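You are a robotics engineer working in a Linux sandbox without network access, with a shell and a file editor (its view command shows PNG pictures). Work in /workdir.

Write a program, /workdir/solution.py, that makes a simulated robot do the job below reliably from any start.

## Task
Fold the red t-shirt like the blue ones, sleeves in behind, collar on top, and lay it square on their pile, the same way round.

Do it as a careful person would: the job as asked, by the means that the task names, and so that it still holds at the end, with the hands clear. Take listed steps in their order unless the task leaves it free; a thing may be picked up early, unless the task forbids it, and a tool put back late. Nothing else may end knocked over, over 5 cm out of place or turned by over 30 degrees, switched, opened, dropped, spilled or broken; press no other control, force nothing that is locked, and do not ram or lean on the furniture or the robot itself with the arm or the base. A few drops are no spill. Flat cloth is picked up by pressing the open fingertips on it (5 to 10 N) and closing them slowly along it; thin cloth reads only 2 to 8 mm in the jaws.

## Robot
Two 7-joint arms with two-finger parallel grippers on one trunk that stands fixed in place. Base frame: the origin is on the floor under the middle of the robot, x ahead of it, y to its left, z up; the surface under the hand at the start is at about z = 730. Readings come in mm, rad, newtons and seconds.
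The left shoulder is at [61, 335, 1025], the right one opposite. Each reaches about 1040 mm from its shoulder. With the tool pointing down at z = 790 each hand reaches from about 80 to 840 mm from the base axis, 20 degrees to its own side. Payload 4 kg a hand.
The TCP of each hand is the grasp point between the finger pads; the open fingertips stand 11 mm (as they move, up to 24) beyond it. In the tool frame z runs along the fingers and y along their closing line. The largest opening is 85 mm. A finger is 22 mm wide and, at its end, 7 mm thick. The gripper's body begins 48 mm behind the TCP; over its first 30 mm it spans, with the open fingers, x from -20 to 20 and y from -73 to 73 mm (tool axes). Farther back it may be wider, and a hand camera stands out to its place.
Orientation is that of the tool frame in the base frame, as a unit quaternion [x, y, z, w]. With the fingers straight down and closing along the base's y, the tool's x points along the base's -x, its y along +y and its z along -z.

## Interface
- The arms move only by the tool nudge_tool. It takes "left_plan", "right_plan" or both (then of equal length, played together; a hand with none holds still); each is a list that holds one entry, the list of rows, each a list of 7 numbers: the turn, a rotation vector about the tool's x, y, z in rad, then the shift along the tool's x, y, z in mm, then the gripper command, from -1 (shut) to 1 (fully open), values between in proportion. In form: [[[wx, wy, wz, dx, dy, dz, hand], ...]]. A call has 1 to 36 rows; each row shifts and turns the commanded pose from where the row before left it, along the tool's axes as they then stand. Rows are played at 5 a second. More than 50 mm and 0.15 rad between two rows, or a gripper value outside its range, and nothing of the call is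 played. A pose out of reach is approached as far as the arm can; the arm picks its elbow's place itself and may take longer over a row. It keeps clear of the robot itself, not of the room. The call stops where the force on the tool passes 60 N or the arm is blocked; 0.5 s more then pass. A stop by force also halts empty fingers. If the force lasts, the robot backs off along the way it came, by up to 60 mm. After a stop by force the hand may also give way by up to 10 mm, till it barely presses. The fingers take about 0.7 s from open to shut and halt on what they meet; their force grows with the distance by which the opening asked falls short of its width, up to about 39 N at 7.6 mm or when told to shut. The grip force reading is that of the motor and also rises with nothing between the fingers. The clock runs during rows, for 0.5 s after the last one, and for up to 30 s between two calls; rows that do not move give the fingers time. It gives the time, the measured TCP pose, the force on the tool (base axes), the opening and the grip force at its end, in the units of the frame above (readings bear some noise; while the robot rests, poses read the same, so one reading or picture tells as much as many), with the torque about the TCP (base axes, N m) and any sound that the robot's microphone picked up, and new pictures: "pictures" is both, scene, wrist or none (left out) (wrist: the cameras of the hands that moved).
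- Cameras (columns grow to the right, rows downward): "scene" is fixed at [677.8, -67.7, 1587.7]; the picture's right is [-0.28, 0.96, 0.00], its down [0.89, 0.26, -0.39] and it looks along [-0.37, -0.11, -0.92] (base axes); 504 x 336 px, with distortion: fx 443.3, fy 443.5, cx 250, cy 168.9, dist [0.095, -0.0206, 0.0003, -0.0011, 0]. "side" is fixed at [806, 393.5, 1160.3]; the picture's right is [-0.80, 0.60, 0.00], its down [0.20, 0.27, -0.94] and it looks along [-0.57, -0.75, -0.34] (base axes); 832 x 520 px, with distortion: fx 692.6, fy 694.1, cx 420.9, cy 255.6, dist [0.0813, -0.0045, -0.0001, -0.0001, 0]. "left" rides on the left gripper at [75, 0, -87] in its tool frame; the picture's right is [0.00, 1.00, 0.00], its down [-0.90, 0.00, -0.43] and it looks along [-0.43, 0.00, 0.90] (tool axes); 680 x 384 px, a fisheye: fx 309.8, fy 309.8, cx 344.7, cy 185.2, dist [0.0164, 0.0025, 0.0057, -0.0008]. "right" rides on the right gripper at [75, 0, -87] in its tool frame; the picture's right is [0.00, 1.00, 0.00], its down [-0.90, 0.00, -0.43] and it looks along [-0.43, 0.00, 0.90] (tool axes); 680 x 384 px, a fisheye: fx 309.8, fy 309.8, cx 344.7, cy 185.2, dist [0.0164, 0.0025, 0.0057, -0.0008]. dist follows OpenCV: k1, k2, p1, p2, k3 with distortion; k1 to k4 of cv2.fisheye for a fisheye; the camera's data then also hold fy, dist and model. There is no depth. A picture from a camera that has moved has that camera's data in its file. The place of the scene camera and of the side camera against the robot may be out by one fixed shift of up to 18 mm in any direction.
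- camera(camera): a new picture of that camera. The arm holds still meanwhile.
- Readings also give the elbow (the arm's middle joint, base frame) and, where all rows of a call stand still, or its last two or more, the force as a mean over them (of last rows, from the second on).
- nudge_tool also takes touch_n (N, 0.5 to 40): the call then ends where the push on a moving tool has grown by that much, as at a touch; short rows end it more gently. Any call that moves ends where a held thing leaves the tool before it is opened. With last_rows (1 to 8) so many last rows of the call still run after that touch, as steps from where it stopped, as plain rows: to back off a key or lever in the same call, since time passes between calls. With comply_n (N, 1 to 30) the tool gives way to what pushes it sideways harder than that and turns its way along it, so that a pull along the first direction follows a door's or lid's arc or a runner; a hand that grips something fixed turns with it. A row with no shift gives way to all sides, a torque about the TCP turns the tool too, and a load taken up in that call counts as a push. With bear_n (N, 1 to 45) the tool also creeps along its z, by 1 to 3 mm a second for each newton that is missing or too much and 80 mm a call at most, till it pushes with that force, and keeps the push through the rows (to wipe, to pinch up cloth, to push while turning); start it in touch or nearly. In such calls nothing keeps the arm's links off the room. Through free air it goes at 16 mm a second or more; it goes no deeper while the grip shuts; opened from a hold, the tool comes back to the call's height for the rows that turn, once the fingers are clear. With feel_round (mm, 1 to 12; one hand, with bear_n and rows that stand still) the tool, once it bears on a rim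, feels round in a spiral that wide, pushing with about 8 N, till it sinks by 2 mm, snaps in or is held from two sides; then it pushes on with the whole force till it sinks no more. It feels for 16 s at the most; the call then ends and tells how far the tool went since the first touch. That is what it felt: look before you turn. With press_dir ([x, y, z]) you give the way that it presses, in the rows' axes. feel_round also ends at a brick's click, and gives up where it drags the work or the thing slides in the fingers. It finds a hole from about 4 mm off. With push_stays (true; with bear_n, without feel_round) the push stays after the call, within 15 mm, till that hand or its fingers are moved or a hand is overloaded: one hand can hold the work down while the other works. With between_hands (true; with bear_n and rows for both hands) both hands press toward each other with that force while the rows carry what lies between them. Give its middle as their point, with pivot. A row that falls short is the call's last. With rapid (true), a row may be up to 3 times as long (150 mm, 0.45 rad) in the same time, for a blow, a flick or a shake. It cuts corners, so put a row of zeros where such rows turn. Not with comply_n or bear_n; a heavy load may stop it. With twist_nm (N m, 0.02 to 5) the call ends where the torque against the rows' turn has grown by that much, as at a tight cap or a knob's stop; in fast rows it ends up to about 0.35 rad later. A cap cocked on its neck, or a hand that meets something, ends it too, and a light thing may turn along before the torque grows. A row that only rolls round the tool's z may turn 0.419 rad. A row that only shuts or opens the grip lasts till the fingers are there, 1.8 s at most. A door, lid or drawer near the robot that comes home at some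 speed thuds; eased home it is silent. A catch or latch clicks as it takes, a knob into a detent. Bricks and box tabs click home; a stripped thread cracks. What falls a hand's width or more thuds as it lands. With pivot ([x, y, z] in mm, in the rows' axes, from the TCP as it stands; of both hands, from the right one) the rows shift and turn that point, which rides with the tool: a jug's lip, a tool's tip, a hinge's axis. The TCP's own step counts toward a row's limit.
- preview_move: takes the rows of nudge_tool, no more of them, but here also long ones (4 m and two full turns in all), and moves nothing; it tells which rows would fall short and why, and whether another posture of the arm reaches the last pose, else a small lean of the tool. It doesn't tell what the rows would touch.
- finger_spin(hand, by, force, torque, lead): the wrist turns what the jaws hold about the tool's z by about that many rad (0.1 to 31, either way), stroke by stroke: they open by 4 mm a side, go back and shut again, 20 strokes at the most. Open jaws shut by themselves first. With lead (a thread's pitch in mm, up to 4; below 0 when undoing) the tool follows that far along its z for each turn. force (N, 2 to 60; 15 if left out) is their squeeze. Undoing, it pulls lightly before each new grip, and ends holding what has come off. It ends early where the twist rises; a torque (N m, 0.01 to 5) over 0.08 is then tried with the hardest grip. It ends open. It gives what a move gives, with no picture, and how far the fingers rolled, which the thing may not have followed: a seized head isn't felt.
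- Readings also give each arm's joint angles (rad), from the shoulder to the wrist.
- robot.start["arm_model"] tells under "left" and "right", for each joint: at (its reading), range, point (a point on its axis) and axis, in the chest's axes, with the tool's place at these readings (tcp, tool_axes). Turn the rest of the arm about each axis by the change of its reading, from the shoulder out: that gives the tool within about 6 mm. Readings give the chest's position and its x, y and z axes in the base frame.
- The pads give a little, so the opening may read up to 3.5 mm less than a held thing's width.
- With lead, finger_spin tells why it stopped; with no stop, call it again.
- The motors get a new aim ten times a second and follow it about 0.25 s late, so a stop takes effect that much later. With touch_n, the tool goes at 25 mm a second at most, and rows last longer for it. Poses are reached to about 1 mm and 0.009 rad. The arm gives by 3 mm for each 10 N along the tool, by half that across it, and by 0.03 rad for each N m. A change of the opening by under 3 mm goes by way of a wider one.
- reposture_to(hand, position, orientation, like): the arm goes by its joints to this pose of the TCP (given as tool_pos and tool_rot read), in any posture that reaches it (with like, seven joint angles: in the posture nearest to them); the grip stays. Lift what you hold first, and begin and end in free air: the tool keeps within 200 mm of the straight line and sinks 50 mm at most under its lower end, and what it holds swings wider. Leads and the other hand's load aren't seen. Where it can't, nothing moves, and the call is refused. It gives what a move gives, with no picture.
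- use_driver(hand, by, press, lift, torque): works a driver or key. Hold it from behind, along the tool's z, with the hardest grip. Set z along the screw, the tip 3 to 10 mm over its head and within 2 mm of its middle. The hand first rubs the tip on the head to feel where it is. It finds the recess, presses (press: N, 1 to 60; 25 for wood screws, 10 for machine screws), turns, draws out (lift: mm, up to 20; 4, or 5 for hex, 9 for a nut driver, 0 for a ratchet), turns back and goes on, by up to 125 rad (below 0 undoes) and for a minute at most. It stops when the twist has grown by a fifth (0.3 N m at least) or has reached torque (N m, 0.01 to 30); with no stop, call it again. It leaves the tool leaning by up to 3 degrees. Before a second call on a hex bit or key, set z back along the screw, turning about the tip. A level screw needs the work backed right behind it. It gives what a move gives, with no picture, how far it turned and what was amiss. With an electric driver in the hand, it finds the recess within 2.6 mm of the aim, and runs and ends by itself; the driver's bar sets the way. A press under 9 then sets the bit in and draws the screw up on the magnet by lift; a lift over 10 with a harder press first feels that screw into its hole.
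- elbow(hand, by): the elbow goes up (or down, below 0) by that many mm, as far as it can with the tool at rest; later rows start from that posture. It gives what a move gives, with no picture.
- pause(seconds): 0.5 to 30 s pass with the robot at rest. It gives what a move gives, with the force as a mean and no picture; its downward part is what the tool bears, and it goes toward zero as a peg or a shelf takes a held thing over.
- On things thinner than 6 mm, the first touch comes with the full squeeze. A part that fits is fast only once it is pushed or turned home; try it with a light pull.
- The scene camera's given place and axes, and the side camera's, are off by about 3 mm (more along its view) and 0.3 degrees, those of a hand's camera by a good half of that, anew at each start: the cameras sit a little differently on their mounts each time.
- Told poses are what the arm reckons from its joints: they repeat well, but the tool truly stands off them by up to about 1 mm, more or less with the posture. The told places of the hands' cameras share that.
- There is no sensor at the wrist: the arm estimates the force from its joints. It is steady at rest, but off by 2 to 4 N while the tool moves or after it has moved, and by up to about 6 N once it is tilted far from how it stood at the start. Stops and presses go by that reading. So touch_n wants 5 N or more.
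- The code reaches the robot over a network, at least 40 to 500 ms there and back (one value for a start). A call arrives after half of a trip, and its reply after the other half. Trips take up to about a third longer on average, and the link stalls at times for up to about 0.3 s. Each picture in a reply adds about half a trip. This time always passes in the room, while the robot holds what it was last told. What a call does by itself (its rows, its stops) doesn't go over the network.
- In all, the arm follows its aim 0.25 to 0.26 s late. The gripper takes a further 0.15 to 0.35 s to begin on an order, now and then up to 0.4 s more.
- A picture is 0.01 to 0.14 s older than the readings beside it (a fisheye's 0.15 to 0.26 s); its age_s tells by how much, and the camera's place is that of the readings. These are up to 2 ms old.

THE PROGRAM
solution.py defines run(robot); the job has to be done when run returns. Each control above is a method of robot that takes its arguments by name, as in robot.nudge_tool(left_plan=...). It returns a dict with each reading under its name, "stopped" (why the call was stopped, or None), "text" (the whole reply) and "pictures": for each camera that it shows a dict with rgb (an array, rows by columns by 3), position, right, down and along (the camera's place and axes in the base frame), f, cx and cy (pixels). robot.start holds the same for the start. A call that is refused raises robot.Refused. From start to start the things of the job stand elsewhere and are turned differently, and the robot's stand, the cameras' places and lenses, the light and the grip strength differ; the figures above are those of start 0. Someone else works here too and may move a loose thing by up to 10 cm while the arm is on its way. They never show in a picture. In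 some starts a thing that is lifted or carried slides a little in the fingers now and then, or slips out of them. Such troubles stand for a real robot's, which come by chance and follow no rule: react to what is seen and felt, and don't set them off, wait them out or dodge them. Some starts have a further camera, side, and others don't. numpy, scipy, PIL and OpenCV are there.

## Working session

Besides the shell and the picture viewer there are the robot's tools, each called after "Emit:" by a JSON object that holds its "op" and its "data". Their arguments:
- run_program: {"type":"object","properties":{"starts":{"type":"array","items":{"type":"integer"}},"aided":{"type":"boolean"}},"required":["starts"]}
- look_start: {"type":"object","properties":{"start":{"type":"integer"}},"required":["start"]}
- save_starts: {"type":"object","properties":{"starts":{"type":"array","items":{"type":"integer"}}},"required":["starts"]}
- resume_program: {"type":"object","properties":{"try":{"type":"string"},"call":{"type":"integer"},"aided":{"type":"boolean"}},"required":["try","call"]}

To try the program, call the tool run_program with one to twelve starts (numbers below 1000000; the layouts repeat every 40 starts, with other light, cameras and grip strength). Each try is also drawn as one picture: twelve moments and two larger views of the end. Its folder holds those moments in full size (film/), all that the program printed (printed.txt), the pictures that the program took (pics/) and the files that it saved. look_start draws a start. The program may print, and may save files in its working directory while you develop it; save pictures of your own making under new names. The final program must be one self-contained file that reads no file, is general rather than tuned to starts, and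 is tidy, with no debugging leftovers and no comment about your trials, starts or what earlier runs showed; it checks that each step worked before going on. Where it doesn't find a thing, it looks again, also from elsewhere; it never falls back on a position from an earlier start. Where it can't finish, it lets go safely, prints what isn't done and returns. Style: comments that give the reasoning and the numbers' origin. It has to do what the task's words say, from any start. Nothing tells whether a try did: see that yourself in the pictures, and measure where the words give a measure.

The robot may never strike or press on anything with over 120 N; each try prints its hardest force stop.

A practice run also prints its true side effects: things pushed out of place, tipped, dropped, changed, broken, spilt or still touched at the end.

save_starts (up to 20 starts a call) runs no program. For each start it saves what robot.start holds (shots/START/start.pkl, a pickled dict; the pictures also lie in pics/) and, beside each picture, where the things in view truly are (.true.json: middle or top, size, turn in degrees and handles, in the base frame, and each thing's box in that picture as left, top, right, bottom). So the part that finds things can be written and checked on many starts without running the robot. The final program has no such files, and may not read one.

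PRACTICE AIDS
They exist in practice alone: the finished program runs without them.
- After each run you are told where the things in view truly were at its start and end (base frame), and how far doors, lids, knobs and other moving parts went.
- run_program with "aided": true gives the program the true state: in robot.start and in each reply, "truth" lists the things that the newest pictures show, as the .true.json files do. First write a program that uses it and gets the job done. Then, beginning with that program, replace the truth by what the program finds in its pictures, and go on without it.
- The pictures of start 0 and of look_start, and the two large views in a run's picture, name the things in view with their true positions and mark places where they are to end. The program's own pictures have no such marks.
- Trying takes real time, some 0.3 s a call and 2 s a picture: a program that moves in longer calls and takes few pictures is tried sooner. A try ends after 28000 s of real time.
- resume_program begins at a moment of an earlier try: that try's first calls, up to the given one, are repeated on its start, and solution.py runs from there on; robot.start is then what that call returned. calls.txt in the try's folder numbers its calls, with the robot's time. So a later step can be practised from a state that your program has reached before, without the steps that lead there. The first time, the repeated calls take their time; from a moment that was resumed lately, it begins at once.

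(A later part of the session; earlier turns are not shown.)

```bash
cd /workdir; ls; wc -l src/*.py; cat build.sh; cat src/a_head.py src/b_arms.py
```

```text
__pycache__
build.sh
dev
pics
runs
shots
solution.py
src
start0
tmp
   49 src/a_head.py
  251 src/b_arms.py
  295 src/c_see.py
  170 src/d_shirt.py
  366 src/e_steps.py
   98 src/f_run.py
 1229 total
#!/bin/bash
cd /workdir; cat src/a_head.py src/b_arms.py src/c_see.py src/d_shirt.py src/e_steps.py src/f_run.py "$@" > solution.py; python3 -m py_compile solution.py && wc -l solution.py
"""Fold the red t-shirt like the blue ones and lay it on their pile.

Cloth never quite does as told, so the program is a loop: look at the bench, see how far the
shirt has come, and take the one step that fits.

    crumpled          -> open it out: hang it by its corners till one side lies flat
    one side flat     -> back up: turn it over;  print up: fold it lengthwise, sleeves behind
    a neat strip      -> fold it across, hem behind
    a neat packet     -> lay it on the pile
    on the pile       -> lay the end that is most off anew, or finish

Places and directions on the bench are complex numbers, x + iy of the base frame. Heights count
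from the bench top. Lengths are in mm and angles in degrees.
"""
from collections import namedtuple

import cv2
import numpy as np
from scipy.optimize import minimize
from scipy.spatial import cKDTree
from scipy.spatial.transform import Rotation
import time  #DEV
_log = open("log.txt", "w"); _t0 = time.time()  #DEV
def note(*a): print(*[np.round(v, 1) if isinstance(v, (float, complex, np.ndarray, np.floating)) else v for v in a], file=_log, flush=True)  #DEV


class Setback(Exception):
    """A step did not work. The hands let go, and the loop looks again."""


def toward(degrees):
    return np.exp(1j * np.radians(degrees))


def angle(z):
    return np.degrees(np.angle(z))


def unit(z):
    return z / (np.abs(z) + 1e-9)


def xy(z):
    return np.stack([np.real(z), np.imag(z)], -1)


def nearest_turn(degrees, to):
    return to + (degrees - to + 180) % 360 - 180


# ---------------------------------------------------------------------------------------------
# The arms
# ---------------------------------------------------------------------------------------------
HANDS = ("left", "right")
BENCH_Z = 730.0
SHOULDER = {"left": 61 + 335j, "right": 61 - 335j}
SHOULDER_HEIGHT = 1025 - BENCH_Z
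UPPER_ARM, FOREARM, WRIST_TO_TIP = 421.0, 314.0, 332.0      # from the robot's arm model
TIP = 22.0                                                  # nearly shut fingertips beyond the TCP
CAMERA = np.array([75.0, 0.0, -87.0 - TIP])                 # from the fingertips, in tool axes
OPEN = 85.0
PINCH, DEEP_PINCH = 35.0, 54.0      # openings that raise a ridge of the shirt's two plies, or of a folded one's eight

# A pose is an array of five: the fingertips' place and height, the way the camera stands out
# from the hand (the fingers close across that), the way and angle by which the fingers lean out
# of the vertical, and the opening.
AT, HEIGHT, ROLL, LEAN, GAP = range(5)


def pose(at, height, roll, lean=0j, gap=0.0):
    return np.array([at, height, roll, lean, gap], complex)


def outward(hand, at):
    return unit(at - SHOULDER[hand])


def plain(hand, at, height, gap=0.0):
    """The arm's easiest pose at a place: the camera on the side away from the shoulder."""
    return pose(at, height, angle(outward(hand, at)), gap=gap)


def tool_frame(p):
    """The TCP's position and the tool's axes at a pose."""
    tilt = Rotation.from_rotvec([p[LEAN].imag, -p[LEAN].real, 0], degrees=True)
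    axes = (tilt * Rotation.from_euler("z", p[ROLL].real, degrees=True)).as_matrix() @ np.diag([1.0, -1, -1])
    return np.array([p[AT].real, p[AT].imag, BENCH_Z + p[HEIGHT].real]) - TIP * axes[:, 2], axes


def arm_shape(hand, at, height, lean):
    """Elbow and wrist (from the shoulder) and the fingers' direction, with the elbow straight up."""
    tilt = np.radians(np.abs(lean))
    fingers = np.concatenate([xy(np.sin(tilt) * unit(lean)), -np.cos(tilt)[..., None]], -1)
    wrist = np.append(xy(at - SHOULDER[hand]), height - SHOULDER_HEIGHT) - WRIST_TO_TIP * fingers
    far = np.linalg.norm(wrist, axis=-1, keepdims=True)
    along = wrist / far
    up = [0, 0, 1] - along * along[..., 2:]
    part = (far ** 2 + UPPER_ARM ** 2 - FOREARM ** 2) / (2 * far)
    rise = np.sqrt(np.maximum(UPPER_ARM ** 2 - part ** 2, 0))
    return part * along + rise * up / np.linalg.norm(up, axis=-1, keepdims=True), wrist, fingers


def in_reach(hand, at, height, lean):
    """Keeps 20 mm short of the stretched arm, and some degrees short of the elbow's and wrist's stops."""
    elbow, wrist, fingers = arm_shape(hand, at, height, np.asarray(lean))
    far = np.linalg.norm(wrist, axis=-1)
    bend = np.sum((wrist - elbow) * fingers, axis=-1) / FOREARM
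    return (far > 270) & (far < UPPER_ARM + FOREARM - 20) & (bend > np.cos(np.radians(105)))


def lean_needed(hand, at, height, sideways=0.0):
    """The least outward lean with which the hand gets to a place; infinite if none will do."""
    leans = np.arange(-30.0, 125.0, 2.0)
    fine = in_reach(hand, at, height, (leans + 1j * sideways) * outward(hand, at))
    return leans[fine][0] if fine.any() else np.inf


def eye(hand, at, distance):
    """A pose whose camera looks at a place from as steeply above as the arm can manage."""
    out = outward(hand, at)
    for lean in range(19, 86, 3):
        # The camera looks 25 degrees back. The place is put 6 above the picture's middle: the fingers hide its foot.
        sight = tool_frame(pose(0, 0, 0, (lean - 19) * out))[1][:, 2]
        tips = -distance * sight - tool_frame(pose(0, 0, angle(out), lean * out))[1] @ CAMERA
        p = pose(at + complex(*tips[:2]), tips[2], angle(out), lean * out, OPEN)
        if in_reach(hand, p[AT], tips[2], p[LEAN]):
            break
    return p


class Arms:
    """Moves the hands through poses, and raises Setback if they don't get there."""

    def __init__(self, robot):
        self.robot, self.reading = robot, robot.start
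        self.gap = {h: OPEN if self.opening(h) > 20 else 0.0 for h in HANDS}
        self.pinched = dict.fromkeys(HANDS, PINCH)
        self.cleared = lambda p: p      # the nearest pose that is clear of the room, once that is known

    def opening(self, hand):
        return self.reading[hand + "_opening"]

    def holds(self, hand):
        """Cloth reads 2 to 8 mm in the jaws, and empty jaws read 0."""
        return self.gap[hand] == 0 and self.opening(hand) > 0.8

    def frame(self, hand):
        return (np.array(self.reading[hand + "_tool_pos"], float),
                Rotation.from_quat(self.reading[hand + "_tool_rot"]).as_matrix())

    def pose(self, hand, up=0.0, gap=None):
        """The hand's present pose, or that pose raised or with another opening."""
        tcp, axes = self.frame(hand)
        tips = tcp + TIP * axes[:, 2]
        at = complex(*tips[:2])
        lean = np.degrees(np.arccos(np.clip(-axes[2, 2], -1, 1))) * unit(complex(*axes[:2, 2]))
        side = tool_frame(pose(0, 0, 0, lean))[1].T @ axes[:, 0]
        roll = nearest_turn(-angle(complex(*side[:2])), angle(outward(hand, at)))
        return pose(at, tips[2] - BENCH_Z + up, roll, lean, self.gap[hand] if gap is None else gap)

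    def call(self, control, **arguments):
        try:
            self.reading = getattr(self.robot, control)(**arguments)
        except self.robot.Refused as why:
            raise Setback(f"{control} was refused: {why}")
        self.info(control)  #DEV
        if self.reading["stopped"]:
            raise Setback(f"a move was stopped: {self.reading['stopped']}")
    def info(self, tag):  #DEV
        r = self.reading; self.n = getattr(self, "n", 0) + 1  #DEV
        note(f"  #{self.n} {tag[:5]} t={r['time']} real={time.time()-_t0:.0f}", *[f"{h[0].upper()}({p[AT].real:.0f},{p[AT].imag:.0f},{p[HEIGHT].real:.0f}) r{p[ROLL].real:.0f} l{abs(p[LEAN]):.0f} o{r[h+'_opening']} F{np.linalg.norm(r[h+'_ft_force']):.0f} sw{self.swing(h):.0f}" for h in HANDS for p in [self.pose(h)]], f"ey{r['right_elbow'][1]:.0f}")  #DEV
        for l in r["text"].split("\n"):  #DEV
            if not l.split(":")[0].strip().endswith(("time", "_pos", "_rot", "_force", "_torque", "_opening", " angles", "_elbow", "tool's z of", "chest position", "mean force", "chest axes", "taken")): note("     >", l[:240])  #DEV
        for t in r.get("truth") or []:  #DEV
            if "red t" in t["name"] and r.get("pictures"): note("     truth", np.array(t["own_corners"] + [t["neck"]], int).tolist(), t["lies_open"], t["top_z"])  #DEV

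    def move(self, *legs, step=45.0, settle=0, **options):
        """Go through legs, each a pose by hand, in rows of `step` mm, then stand for `settle` rows."""
        hands = [h for h in HANDS if any(h in leg for leg in legs)]
        path = [np.array([self.pose(h) for h in hands])]
        for leg in legs:
            goal = np.array([leg.get(h, p) for h, p in zip(hands, path[-1])])
            change = np.abs(goal - path[-1])
            rows = max(1, np.hypot(change[:, AT], change[:, HEIGHT]).max() / leg.get("step", step),
                       change[:, ROLL].max() / 7)
            path += list(np.linspace(path[-1], goal, int(np.ceil(rows)) + 1)[1:])
        path = np.array(path)
        for i, hand in enumerate(hands):
            self.lean_to_reach(hand, path[:, i])
            path[1:, i] = [self.cleared(p) for p in path[1:, i]]
        # A row may shift 50 mm and turn 8.6 degrees; longer ones are split.
        fine = []
        for a, b in zip(path, path[1:]):
            change = np.abs(b - a)
            rows = max(1, np.hypot(change[:, AT], change[:, HEIGHT]).max() / 46,
                       np.hypot(change[:, ROLL] + change[:, LEAN] * np.abs(a[:, LEAN]) / 200, change[:, LEAN]).max() / 8.2)
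            fine += list(np.linspace(a, b, int(np.ceil(rows)) + 1)[1:])
        self.play(hands, fine + fine[-1:] * settle, **options)

    @staticmethod
    def lean_to_reach(hand, track):
        """Lean a track's poses outward where the arm needs it, beginning early: 4 degrees a row."""
        out = outward(hand, track[:, AT])
        lean = track[:, LEAN] / out
        need = np.array([lean_needed(hand, p[AT], p[HEIGHT].real, own.imag) for p, own in zip(track, lean)])
        need[0] = min(need[0], lean[0].real)
        if np.isinf(need).any():
            raise Setback(f"the {hand} hand cannot reach that far")
        row = np.arange(len(need))
        need = np.max(need - 4 * np.abs(row[:, None] - row), axis=1)
        track[1:, LEAN] += (np.maximum(need - lean.real, 0) * out)[1:]

    def play(self, hands, path, pictures=None, **options):
        """Play one pose by hand and row, 36 rows a call."""
        for first in range(0, len(path), 36):
            part, plans = np.array(path[first:first + 36]), {}
            for i, hand in enumerate(hands):
                (tcp, axes), rows = self.frame(hand), []
                for p in part[:, i]:
                    to, to_axes = tool_frame(p)
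                    turn = Rotation.from_matrix(axes.T @ to_axes).as_rotvec()
                    turn *= min(1, 0.149 / (np.linalg.norm(turn) + 1e-9))
                    grip = np.clip(2 * p[GAP].real / OPEN - 1, -1, 1)
                    rows.append([float(v) for v in (*turn, *axes.T @ (to - tcp), grip)])
                    tcp, axes = to, axes @ Rotation.from_rotvec(turn).as_matrix()
                plans[hand + "_plan"] = [rows]
                self.gap[hand] = part[-1, i, GAP].real
            if pictures and first + 36 >= len(path):
                plans["pictures"] = pictures
            self.call("nudge_tool", **plans, **options)
            # A row that falls short ends the call without a stop, so compare the poses.
            for hand, p in zip(hands, part[-1]):
                if "bear_n" not in options and np.linalg.norm(self.frame(hand)[0] - tool_frame(p)[0]) > 25:
                    raise Setback(f"the {hand} hand did not get to its place")

    def swing(self, hand):
        """By how many mm the elbow stands off its place straight up."""
        p = self.pose(hand)
        upright = arm_shape(hand, p[AT], p[HEIGHT].real, np.asarray(p[LEAN]))[0]
        shoulder = np.append(xy(SHOULDER[hand]), BENCH_Z + SHOULDER_HEIGHT)
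        return np.linalg.norm(self.reading[hand + "_elbow"] - shoulder - upright)

    def stand_upright(self, hand, p):
        """Go to a pose by the joints, elbow straight up: so it is clear of the wall and the other arm."""
        elbow, wrist, fingers = arm_shape(hand, p[AT], p[HEIGHT].real, np.asarray(p[LEAN]))
        upper, fore = elbow / UPPER_ARM, (wrist - elbow) / FOREARM
        base = np.arctan2(wrist[1], wrist[0]) * (-1 if hand == "left" else 1)
        bends = np.arccos(np.clip([upper[2], upper @ fore, fore @ fingers], -1, 1))
        tcp, axes = tool_frame(p)
        self.call("reposture_to", hand=hand, position=tcp.tolist(),
                  orientation=Rotation.from_matrix(axes).as_quat().tolist(),
                  like=[float(v) for v in (base, bends[0], 0, bends[1], 0, bends[2], 0)])

    def look(self, poses):
        """Pictures from the hands' cameras at these poses, taken at rest."""
        self.move(poses, settle=2, pictures="wrist")
        return [self.reading["pictures"][h] for h in poses]

    def pinch(self, spots, others=None, width=PINCH):
        """Pinch up the cloth at a pose by hand: press the open fingertips on it and shut them slowly."""
        hands = [h for h in HANDS if h in spots]
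        self.pinched.update(dict.fromkeys(hands, width))

        def over(height):
            return {h: p + pose(0, height, 0, gap=width) for h, p in spots.items()}
        self.move({**(others or {}), **over(150)}, over(15), settle=1)
        # Under bear_n the hands sink by themselves, 3 mm a row or more, till they press.
        sinking = round(max((self.pose(h) - spots[h])[HEIGHT].real for h in hands) / 3)
        path = []
        for row, gap in enumerate([width] * sinking + list(np.linspace(width, 0, round(width / 6) + 1)[1:]) + [0, 0]):
            # Rows that only shut the grip would hurry it; a wiggle of under a millimetre keeps them slow.
            wiggle = 0.7 * (-1) ** row * (row >= sinking)
            path.append([p + pose(wiggle * toward(p[ROLL].real), 0, 0) for p in (self.pose(h, gap=gap) for h in hands)])
        self.play(hands, path, bear_n=8)
        self.check_hold(*hands)

    def tighten(self):
        """Draw the hands apart, 8 mm at a time, till the cloth between them pulls; give their distance then."""
        poses = [self.pose(h) for h in HANDS]
        line, pulls = poses[0][AT] - poses[1][AT], []
        for spread in range(8, 100, 8):
            self.move({h: p + pose(end * spread * unit(line), 0, 0) for h, p, end in zip(HANDS, poses, (0.5, -0.5))}, settle=3)
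            self.check_hold(*HANDS)
            force = np.subtract(self.reading["right_ft_force"], self.reading["left_ft_force"])
            pulls.append((complex(*force[:2]) / unit(line)).real / 2)
            note("   TIGHT", abs(line) + spread, round(pulls[-1], 2) * 10)  #DEV
            # The readings are offset by some newtons, but alike in all steps; they scatter by about one.
            if pulls[-1] - min(pulls) > 2.8:
                break
        return abs(line) + spread

    def check_hold(self, *hands):
        for hand in hands:
            if not self.holds(hand):
                raise Setback(f"the {hand} hand holds no cloth")

    def release(self, *hands):
        """Open no wider than the pinch, lest the fingers push the cloth, and rise clear of it."""
        self.move(*({h: self.pose(h, up, self.pinched[h] - 3) for h in hands} for up in (0, 130)))
```

```bash
cd /workdir; cat src/c_see.py
```

```text
# ---------------------------------------------------------------------------------------------
# Seeing
# ---------------------------------------------------------------------------------------------
CELL = 2.0          # mm a pixel of the view from above: about what a hand camera resolves from 550 mm
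CLOTH = 3.0         # the height of a shirt lying flat
BLUR = 6.0          # red cloth shows so much farther out than blue cloth of the same size
FOLDED = 20.0       # the height of a folded shirt's outline

# The right half of the open gripper in its own camera's picture: columns from the middle, rows.
OWN_FINGER = np.array([(103, 226), (130, 226), (172, 280), (195, 297), (243, 293), (258, 315), (292, 384),
                       (0, 384), (0, 364), (64, 364), (100, 380), (124, 342), (96, 272)])


def disc(radius):
    size = 2 * int(radius / CELL) + 1
    return cv2.getStructuringElement(cv2.MORPH_ELLIPSE, (size, size))


def seen_from(picture, places, heights):
    """A fisheye picture's colours at these places, as parts of the bench's white, and their weights."""
    colour = np.log(cv2.GaussianBlur(picture["rgb"].astype(np.float32), (0, 0), 0.6) + 4)
    white = (colour[..., 1] > np.percentile(colour[..., 1], 80)) & (np.abs(colour[..., 0] - colour[..., 1]) < 0.25)
    colour = np.exp(colour - np.median(colour[white], axis=0)).astype(np.float32)

    ray = np.dstack([places.real, places.imag, BENCH_Z + heights]) - picture["position"]
    across = ray @ picture["right"] + 1j * (ray @ picture["down"])
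    off_axis = np.arctan2(np.abs(across), ray @ picture["along"])
    pixel = unit(across) * off_axis * np.polyval([*picture["dist"][::-1], 1], off_axis ** 2)
    pixel[off_axis > 1.1] = -9
    column = (picture["cx"] + picture["f"] * pixel.real).astype(np.float32)
    row = (picture["cy"] + picture["fy"] * pixel.imag).astype(np.float32)

    free = np.ones(colour.shape[:2], np.uint8)
    for side in (1, -1):
        cv2.fillPoly(free, [np.int32(OWN_FINGER * [side, 1] + [picture["cx"], 0])], 0)
    free = cv2.distanceTransform(np.pad(free, 1), cv2.DIST_L2, 3)[1:-1, 1:-1]
    # Steep and near views count most: there a fold's height shifts it least.
    far = np.linalg.norm(ray, axis=-1)
    weight = np.clip(cv2.remap(free, column, row, cv2.INTER_LINEAR) / 12 - 0.15, 0, 1) ** 2
    return cv2.remap(colour, column, row, cv2.INTER_LINEAR), weight * (ray[..., 2] / far) ** 16 * (400 / far) ** 4


def largest_patch(mask):
    """A mask's largest piece, with its holes (the print) filled."""
    mask = cv2.morphologyEx(mask.astype(np.uint8), cv2.MORPH_OPEN, disc(2))
    mask = cv2.morphologyEx(mask, cv2.MORPH_CLOSE, disc(4))
    outlines = cv2.findContours(mask, cv2.RETR_EXTERNAL, cv2.CHAIN_APPROX_NONE)[0]
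    patch = np.zeros_like(mask)
    if outlines:
        cv2.drawContours(patch, [max(outlines, key=cv2.contourArea)], 0, 1, cv2.FILLED)
    return patch > 0


class Box(namedtuple("Box", "middle way length width")):
    """A rectangle on the bench; `way` points along its length, to the collar where it has one."""

    @classmethod
    def around(cls, points):
        middle, (a, b), turn = cv2.minAreaRect(xy(points).astype(np.float32))
        return cls(complex(*middle), toward(turn if a > b else turn + 90), max(a, b), min(a, b))

    def facing(self, way):
        """The same rectangle, described from that one of its four directions which is nearest to `way`."""
        quarters = round(angle(way / self.way) / 90)
        sizes = (self.width, self.length) if quarters % 2 else (self.length, self.width)
        return Box(self.middle, self.way * 1j ** quarters, *sizes)

    def at(self, own):
        return self.middle + self.way * own

    def local(self, at):
        return (at - self.middle) / self.way

    def outside(self, at):
        """How far places lie outside the rectangle; below 0 within it."""
        own = self.local(at)
        return np.maximum(np.abs(own.real) - self.length / 2, np.abs(own.imag) - self.width / 2)

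    def corners(self):
        return self.at(np.array([a * self.length + b * self.width for a in (0.5, -0.5) for b in (0.5j, -0.5j)]))


class View:
    """The bench between two corners as from straight above, pieced together from pictures."""

    def __init__(self, pictures, low, high, surface=lambda at: np.zeros(at.shape)):
        self.places = np.arange(high.real, low.real, -CELL)[:, None] + 1j * np.arange(high.imag, low.imag, -CELL)
        heights = surface(self.places) + CLOTH
        colours, weights = map(np.array, zip(*(seen_from(p, self.places, heights) for p in pictures)))
        self.seen = weights.sum(0) > 0
        colour = (colours * weights[..., None]).sum(0) / (weights.sum(0)[..., None] + 1e-30)
        colour[~self.seen] = 1
        self.colour = colour  #DEV
        self.bright = colour[..., 1].astype(np.float32)
        # Log ratios to green don't change in a shadow. The red cloth reads about 0.55 and 0.15,
        # the blue -0.25 and 0.3; the bounds lie halfway to the bench's white.
        reddish, bluish = np.log(colour[..., 0] / colour[..., 1]), np.log(colour[..., 2] / colour[..., 1])
        self.tint = np.hypot(reddish, bluish)
        # A raised fold shows at another place in each picture, so only what is red in all good ones counts.
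        agreed = np.all((colours[..., 0] > np.exp(0.27) * colours[..., 1]) | (weights <= 0.02 * weights.max(0)), axis=0)
        self.red = largest_patch(agreed & (reddish > 0.27) & (bluish > -0.03))
        self.any_blue = (reddish < -0.05) & (bluish - reddish > 0.27)
        self.blue = largest_patch(self.any_blue)

    def shows_shirt(self):
        """Even balled up, the shirt covers more than a square of 150 mm."""
        return self.red.sum() * CELL ** 2 > 150 ** 2

    def dark_lines(self):
        """How much darker than their surroundings narrow things are, from 0 to 1."""
        return 1 - self.bright / cv2.morphologyEx(self.bright, cv2.MORPH_CLOSE, np.ones((21, 21)))

    def rim(self):
        """The red cloth's outline, where it is not merely the end of the pictures, and its outward normals."""
        outlines = cv2.findContours(self.red.astype(np.uint8), cv2.RETR_EXTERNAL, cv2.CHAIN_APPROX_NONE)[0]
        if not outlines:
            raise Setback("the red shirt was not seen")
        cells = tuple(max(outlines, key=len)[:, 0, ::-1].T)
        points = sum(np.roll(self.places[cells], k) for k in range(-2, 3)) / 5
        sense = np.sign(np.sum((points.conjugate() * np.roll(points, -1)).imag))
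        normals = -1j * sense * unit(np.roll(points, -5) - np.roll(points, 5))
        true = cv2.erode(self.seen.astype(np.uint8), disc(6))[cells] > 0
        return points[true], normals[true]

    def rim_along(self, at, way):
        """Where the red cloth ends, going from a place on it along `way`."""
        own = (self.rim()[0] - at) / way
        ahead = own.real[(np.abs(own.imag) < 5) & (own.real > 0)]
        if not ahead.size:
            raise Setback("an edge of the shirt was not seen")
        return at + way * ahead.min()

    def print_on(self, cloth, near=None):
        """The middle of the shirts' round white print on this cloth, and what part of its ring shows."""
        inner = cv2.erode(cloth.astype(np.uint8), disc(6)) > 0
        if not inner.any():
            return 0j, 0.0
        pale = inner & (self.bright > 1.25 * np.median(self.bright[inner])) & (self.tint < 0.6 * np.median(self.tint[inner]))
        ring = np.abs(np.hypot(*np.mgrid[-32:33, -32:33]) * CELL - PRINT_RADIUS) < 4
        shows = cv2.filter2D(cv2.dilate(pale.astype(np.float32), disc(2)), -1, ring / ring.sum(), borderType=cv2.BORDER_CONSTANT)
        if near is not None:
            shows *= np.abs(self.places - near) < 35
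        best = shows > 0.9 * shows.max()
        return (self.places[best].mean(), shows.max()) if best.any() else (0j, 0.0)
    def keep(self, name, marks=(), dots=()):  #DEV
        im = np.clip(self.colour[..., ::-1] * 220, 0, 255).astype(np.uint8); hi = self.places[0, 0]  #DEV
        px = lambda z: (int((hi.imag - z.imag) / CELL), int((hi.real - z.real) / CELL))  #DEV
        for z in dots: cv2.circle(im, px(z), 1, (0, 255, 255), -1)  #DEV
        for z in marks: cv2.circle(im, px(z), 5, (0, 255, 0), 2)  #DEV
        View.count = getattr(View, "count", 0) + 1  #DEV
        cv2.imwrite(f"top_{View.count:02d}{name}_{int(hi.real)}_{int(hi.imag)}.png", im)  #DEV


class Bench:
    """The room there is to work in: the bench's edge, two walls, the pile, and others' things."""

    def __init__(self, arms):
        self.arms = arms
        for hand in HANDS:
            arms.stand_upright(hand, eye(hand, 400 + 1j * SHOULDER[hand].imag, 590))
        # Rows of pictures across all that the arms can reach; more rows if the first don't show both piles.
        pictures = []
        for row, x in enumerate((350, 740, 550, 220)):
            pictures += arms.look({h: eye(h, x + 1j * SHOULDER[h].imag, 590) for h in HANDS})
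            view = View(pictures, 100 - 1150j, 1120 + 800j)
            if row > 0 and view.shows_shirt() and view.blue.sum() * CELL ** 2 > 200 ** 2:
                break
        else:
            raise Setback("the red shirt and the pile of blue ones were not both found")
        self.pile = Box.around(view.places[view.blue])
        self.pile_top = 30.0        # a first guess: two folded shirts
        self.find_edges(view)
        # Until a closer look, all is taken as free between the pile and a shirt's length from it.
        self.left = self.pile.corners().imag.max() + LENGTH
        nearer = self.look_over()
        self.measure_pile(pictures + nearer, nearer[1::2])
        self.find_things(self.view(nearer))
        arms.cleared = self.cleared
        view.keep("wide", [self.near + 1j * self.right, self.back + 1j * self.left, *self.pile.corners()])  #DEV

    def find_edges(self, view):
        """The bench stands square to the robot. Floor shows before it, and a dark seam at each wall."""
        x, y = view.places[:, 0].real, view.places[0].imag
        pile = self.pile.corners()
        beside_pile = np.abs(y - pile.imag.max() - 330) < 220
        bench = (view.seen & (view.tint < 0.15) & (view.bright > 0.5)) | view.red
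        self.near = x[(bench[:, beside_pile].mean(axis=1) < 0.5) & (x < self.pile.middle.real)].max(initial=x.min())
        dark = view.dark_lines()
        self.back = x[np.argmax(np.median(dark[:, beside_pile], axis=1) * (x > pile.real.max()))]
        on_bench = (x > self.near) & (x < self.back)
        self.right = y[np.argmax(np.percentile(dark[on_bench], 30, axis=0) * (y < self.pile.middle.imag))]

    def surface(self, at):
        """The height of what lies under the red shirt at these places."""
        return np.where(self.pile.outside(at) < 0, self.pile_top, 0.0)

    def cleared(self, p):
        """A pose, raised where the fingers would meet the pile, and leaned where the gripper would meet the side wall."""
        # At the pile's height the fingers span 90 by 22 mm, and more if they lean.
        across = 1j * toward(p[ROLL].real)
        fingers = p[AT] + np.array([26 * across, -26 * across, -0.6 * p[LEAN]])
        floor = self.pile_top + 15 if self.pile.outside(fingers).min() < 20 else 0.0
        # The knuckles stand out by up to 73 mm, 70 mm above the fingertips.
        lack = self.right + 77 - p[AT].imag
        sideways = min(p[LEAN].imag, -np.degrees(np.arcsin(min(lack / 70, 0.6)))) if lack > 0 else p[LEAN].imag
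        return pose(p[AT], max(p[HEIGHT].real, floor), p[ROLL], complex(p[LEAN].real, sideways), p[GAP])

    def view(self, pictures):
        return View(pictures, complex(self.near - 60, self.right), complex(self.back, self.left + 160), self.surface)

    def pile_view(self, pictures, height):
        """The pile and what lies round it, all taken to be at one height."""
        return View(pictures, self.pile.middle - 340 - 340j, self.pile.middle + 340 + 340j, lambda at: np.full(at.shape, height))

    def look_over(self):
        """Left and right pictures in turn. The right ones are from over the pile, where its sides don't show."""
        near, far = ({"left": eye("left", complex(self.near + x, self.pile.middle.imag + 500), 520),
                      "right": eye("right", self.pile.middle + ahead, 520)} for x, ahead in ((170, -130), (500, 180)))
        # So near its shoulder, the right arm would swing its elbow into the wall unless it went by its joints.
        self.arms.move({"left": near["left"]})
        for hand in HANDS:
            if hand == "right" or self.arms.swing(hand) > 50:
                self.arms.stand_upright(hand, near[hand])
        return self.arms.look(near) + self.arms.look(far)

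    def survey(self):
        """Views of the whole place of work and of the pile's top; notes where the pile now is."""
        pictures = self.look_over()
        self.follow_pile(self.pile_view(pictures[1::2], self.pile_top))
        top = self.pile_view(pictures[1::2], self.pile_top + FOLDED)
        # If the shirt doesn't show, look again from other places: by the bench's edge, and farther to the left.
        for x in (self.near, self.near + 450):
            view = self.view(pictures)
            if view.shows_shirt():
                return view, top
            pictures += self.arms.look({"left": eye("left", complex(x, self.left), 560),
                                        "right": eye("right", complex(max(x, 400), self.left - 520), 560)})
        return self.view(pictures), top

    def measure_pile(self, pictures, from_above):
        """The lines of sight to the pile's print meet at the height of its top."""
        sights = []
        for picture in pictures:
            view = self.pile_view([picture], self.pile_top)
            at, shows = view.print_on(view.seen & (self.pile.outside(view.places) < -25))
            if shows > 0.6:
                x, y, z = picture["position"]
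                sights.append((at, (complex(x, y) - at) / (z - BENCH_Z - self.pile_top)))
        if not sights:
            raise Setback("the print on the pile was not seen")
        at, slope = np.array(sights).T
        slope -= slope.mean()
        self.pile_top -= np.sum(at * slope.conj()).real / (np.sum(np.abs(slope) ** 2) + 0.01)
        view = self.pile_view(from_above, self.pile_top)
        box = Box.around(view.places[view.blue])
        # The print lies below the middle of a folded shirt, away from the collar.
        self.pile = box._replace(way=-box.way * np.sign(box.local(at.mean()).real))
        note("pile measured", self.pile.middle, angle(self.pile.way), box.length, box.width, "top", self.pile_top, "sights", len(sights))  #DEV

    def follow_pile(self, view):
        """Note where the pile lies; if it is half covered, shift it by the least that leaves no blue outside and no bench inside."""
        if view.blue.sum() * CELL ** 2 > 0.8 * self.pile.length * self.pile.width:
            box = Box.around(view.places[view.blue]).facing(self.pile.way)
            if max(abs(box.length - self.pile.length), abs(box.width - self.pile.width)) < 10:
                self.pile = self.pile._replace(middle=box.middle, way=box.way)
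                note("pile", self.pile.middle, angle(self.pile.way), "direct")  #DEV
                return
        cloth = cv2.dilate((view.red | view.blue | view.any_blue).astype(np.uint8), disc(6)) > 0
        blue = view.places[cv2.erode(view.any_blue.astype(np.uint8), disc(4)) > 0][::3]
        bare = view.places[view.seen & ~cloth][::3]

        def shifted(change):
            return self.pile._replace(middle=self.pile.middle + complex(*change[:2]), way=self.pile.way * toward(change[2] / 3))

        def misfit(change):
            box = shifted(change)
            # Beside the collar, bench shows 35 mm deep within the box, and a little at its round corners.
            body = box._replace(middle=box.at(-15), length=box.length - 30)
            return (np.clip(box.outside(blue), 0, 120).sum() + np.clip(-8 - body.outside(bare), 0, 120).sum()
                    + 5 * np.linalg.norm(change))
        self.pile = shifted(minimize(misfit, np.zeros(3), method="Nelder-Mead",
                                     options={"initial_simplex": 10 * np.eye(4, 3, -1), "xatol": 0.5, "fatol": 5}).x)
        note("pile", self.pile.middle, angle(self.pile.way))  #DEV

    def find_things(self, view):
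        """Whatever is tinted or dark on the bench, and is no shirt, must not be brushed."""
        at = view.places
        shirts = cv2.dilate(view.red.astype(np.uint8), disc(50)) > 0
        things = ((view.tint > 0.17) | (view.dark_lines() > 0.25)) & ~shirts & (at.imag > self.pile.corners().imag.max() + 60)
        things &= (at.real > self.near + 20) & (at.real < self.back - 40)
        things = cv2.morphologyEx(things.astype(np.uint8), cv2.MORPH_OPEN, disc(2)) > 0
        self.things = at[things]
        self.left = self.things.imag.min(initial=self.pile.corners().imag.max() + 700)
        note("bench near", self.near, "back", self.back, "right", self.right, "left", self.left)  #DEV
```

```bash
cd /workdir; cat src/d_shirt.py
```

```text
# ---------------------------------------------------------------------------------------------
# The shirt
# ---------------------------------------------------------------------------------------------
# Half of its outline, measured on the shirt lying flat, in its own frame: the real part runs up
# to the top of the shoulders, the imaginary part out from the middle line. Each name is that of
# the edge which begins at the point.
OUTLINE = [("hem", -655 + 0j), ("side", -655 + 240j), ("armpit", -258 + 240j), ("cuff", -270 + 289j),
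           ("sleeve", -145 + 363j), ("shoulder", -52 + 207j), ("neck", 78j), (None, -20 + 0j)]
LENGTH, HEM_CORNER, SHOULDER_END = 655.0, -655 + 240j, -52 + 207j
PRINT, PRINT_RADIUS = -235.0, 56.0      # the round print, which only the front has


def outline_samples():
    """Points 8 mm apart round the whole outline, their outward normals, and their edges' names."""
    points, normals, names = [], [], []
    for (name, a), (_, b) in zip(OUTLINE, OUTLINE[1:]):
        count = round(abs(b - a) / 8)
        points += [a + (b - a) * (k + 0.5) / count for k in range(count)]
        normals += [1j * unit(b - a)] * count
        names += [name] * count
    return np.append(points, np.conj(points)), np.append(normals, np.conj(normals)), np.array(names * 2)


POINTS, NORMALS, EDGES = outline_samples()
# Any straight fold looks like the side or the hem, but hardly anything like the notch of the armpit.
WORTH = np.select([np.isin(EDGES, ("side", "hem")), EDGES == "armpit"], [0.5, 3], 1)


def own_points(side):
    """The outline's points, mirrored so that those of the left (1) or right (-1) side have a positive imaginary part."""
    return POINTS if side > 0 else POINTS.conj()


class Match(namedtuple("Match", "origin way gaps")):
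    """The flat shirt's outline laid over a view, with the gap from each of its points to the cloth's rim."""

    @property
    def score(self):
        """One side lying flat from the neck to the hem scores about 115."""
        return WORTH @ np.clip((26 - self.gaps) / 18, 0, 1)

    def at(self, own, side=1):
        """The place of a point of the shirt, on its side to the left (1) or right (-1) of `way`."""
        return self.origin + self.way * (own if side > 0 else np.conj(own))

    def shows(self, side, *edges):
        """The part of these edges that lies about flat."""
        return np.mean(self.gaps[np.isin(EDGES, edges) & (own_points(side).imag > 0)] < 26)

    def shoulder_hold(self, side):
        """The own point, as near the shoulder's end as the edge lies flat, to take this side up by; or None."""
        own = own_points(side)
        edge = np.flatnonzero(np.isin(EDGES, ("sleeve", "shoulder")) & (own.imag > 0))
        flat = edge[np.convolve(self.gaps[edge] < 14, np.ones(7), "same") > 5.5]
        if not flat.size:
            return None
        best = flat[np.argmin(np.abs(own[flat] - SHOULDER_END))] % (len(POINTS) // 2)
        return POINTS[best] - 20 * NORMALS[best]


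class Rim:
    """The cloth's rim in a view. Any part of it may be a fold instead of an edge of the shirt."""

    def __init__(self, view):
        self.view = view
        self.points, self.normals = view.rim()
        self.tree = cKDTree(np.c_[xy(self.points), 25 * xy(self.normals)])

    def fit(self, origin, way, part=True, within=(40, 40, 30, 30, 24, 24, 24)):
        """Draw the outline, or a part of it, onto the rim by least squares, heeding ever nearer points only."""
        for bound in within:
            points, facing = origin + way * POINTS, way * NORMALS
            gaps, nearest = self.tree.query(np.c_[xy(points), 25 * xy(facing)])
            found = (gaps < bound) & part
            if found.sum() < 8:
                break
            points, facing = points[found], facing[found]
            centre = points.mean()
            effect = np.c_[xy(facing), ((points - centre).conj() * facing).imag / 200]
            error = ((self.points[nearest[found]] - points) * facing.conj()).real
            dx, dy, arc = np.linalg.solve(effect.T @ effect + 0.3 * np.eye(3), effect.T @ error)
            turn = np.exp(1j * arc / 200)
            origin, way = centre + (origin - centre) * turn + complex(dx, dy), way * turn
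        return Match(origin, way, gaps)

    def match(self):
        """The whole outline's best fit."""
        # Each pair of a rim point and an outline point votes for a turn and a place of the shirt's middle.
        way = self.normals[::4, None] / NORMALS
        middle = self.points[::4, None] - way * (POINTS + LENGTH / 2)
        votes = np.stack([angle(way) / 6, middle.real / 24, middle.imag / 24], -1).reshape(-1, 3).round()
        guesses, counts = np.unique(votes, axis=0, return_counts=True)
        matches = [self.fit(24 * complex(x, y) + toward(6 * turn) * LENGTH / 2, toward(6 * turn))
                   for turn, x, y in guesses[np.argsort(-counts)[:120]]]
        # Crumpled cloth draws in, so little of it lies outside the true outline; and a print shows where that has it.
        cloth = self.view.places[self.view.red][::37]
        mark, shows = self.view.print_on(self.view.red)

        def merit(match):
            own = (cloth - match.origin) / match.way
            nearest = np.abs(own[:, None] - POINTS).argmin(axis=1)
            outside = np.mean(((own - POINTS[nearest]) / NORMALS[nearest]).real > 25)
            return match.score - 80 * outside + 25 * (shows > 0.4 and abs(match.at(PRINT) - mark) < 50)
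        return max(matches, key=merit)

    def hem_corner(self, match, side):
        """A fit to one hem corner alone, as the cloth may lie a little askew; None if that doesn't lie flat."""
        far = np.abs(own_points(side) - HEM_CORNER)
        corner = self.fit(match.origin, match.way, far < 220, (70, 50, 30, 22, 16, 16))
        flat = min(np.mean(corner.gaps[(far < 130) & (EDGES == edge)] < 14) for edge in ("hem", "side"))
        note("   corner flat", flat * 100, "off", abs(corner.at(HEM_CORNER, side) - match.at(HEM_CORNER, side)), "turn", angle(corner.way / match.way))  #DEV
        return corner if flat > 0.75 and abs(corner.at(HEM_CORNER, side) - match.at(HEM_CORNER, side)) < 58 else None


class Tip(namedtuple("Tip", "at inward")):
    """A tip of the cloth's rim, and the way into the cloth from there."""

    @classmethod
    def of(cls, view, at):
        return cls(at, unit(view.places[view.red & (np.abs(view.places - at) < 30)].mean() - at))

    def within(self, depth):
        return self.at + depth * self.inward


def tips_of(view):
    """The rim's tips: the sharpest first, and of two alike the one nearer the right hand."""
    rim, _ = view.rim()
    # A square corner covers a quarter of a circle round its tip, a straight edge a half.
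    cover = cKDTree(xy(view.places[view.red])).query_ball_point(xy(rim), 40, return_length=True) * CELL ** 2 / (np.pi * 40 ** 2)
    tips = []
    for point in rim[np.argsort(cover + 0.0007 * rim.real + 0.0003 * rim.imag)]:
        if all(abs(point - other) > 70 for other in tips):
            tips.append(point)
    return [Tip.of(view, tip) for tip in tips[:12]]


class Folded:
    """The measures of the red shirt, taken as lying folded with its collar about toward `way`."""

    def __init__(self, view, way):
        cloth = view.places[view.red]
        self.box = box = Box.around(cloth).facing(way)
        mark, self.print_shows = view.print_on(view.red)
        # A pleat or a tucked-in collar shortens the way from the collar to the print.
        self.print_off = box.local(mark) - (box.length / 2 + PRINT)
        # What sticks out pushes a side of the box away from the cloth's edge. The shoulders slope, and don't count.
        own = box.local(cloth)
        rows = [own.imag[np.abs(own.real - x) < 3] for x in np.linspace(15 - box.length / 2, box.length / 2 - 65, 21)]
        columns = [own.real[np.abs(own.imag - y) < 3] for y in np.linspace(-0.4, 0.4, 21) * box.width]
        gaps = ([box.width / 2 - row.max(initial=0) for row in rows], [box.width / 2 + row.min(initial=0) for row in rows],
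                [box.length / 2 + column.min(initial=0) for column in columns])
        self.sticks_out = np.median(gaps, axis=1).max()
        note("SEE box", box.middle, angle(box.way), box.length, box.width, "sticks", np.median(gaps, axis=1), "print off", self.print_off, self.print_shows * 100)  #DEV

    def neat(self, width):
        """Whether it is of about this width, with straight sides and with the print in its place on top."""
        return (self.print_shows > 0.7 and abs(self.print_off.real) < 30 and abs(self.print_off.imag) < 22
                and abs(self.box.width - width) < 24 and self.sticks_out < 18)

    def off_ends(self, outline):
        """How far the corners at the collar end, and those at the fold end, lie off an outline's."""
        return np.abs(xy((self.box.corners() - outline.corners()) / outline.way)).reshape(2, 4).max(axis=1)

    def misfit(self, outline):
        """The worst error, as a part of what is allowed: 25 mm in size and place, and 15 mm sticking out."""
        sizes = abs(self.box.length - outline.length), abs(self.box.width - outline.width)
        return max(*self.off_ends(outline) / 25, *np.divide(sizes, 25), self.sticks_out / 15,
                   abs(self.print_off.real) / 36, abs(self.print_off.imag) / 25, (1 - self.print_shows) / 0.25)
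```

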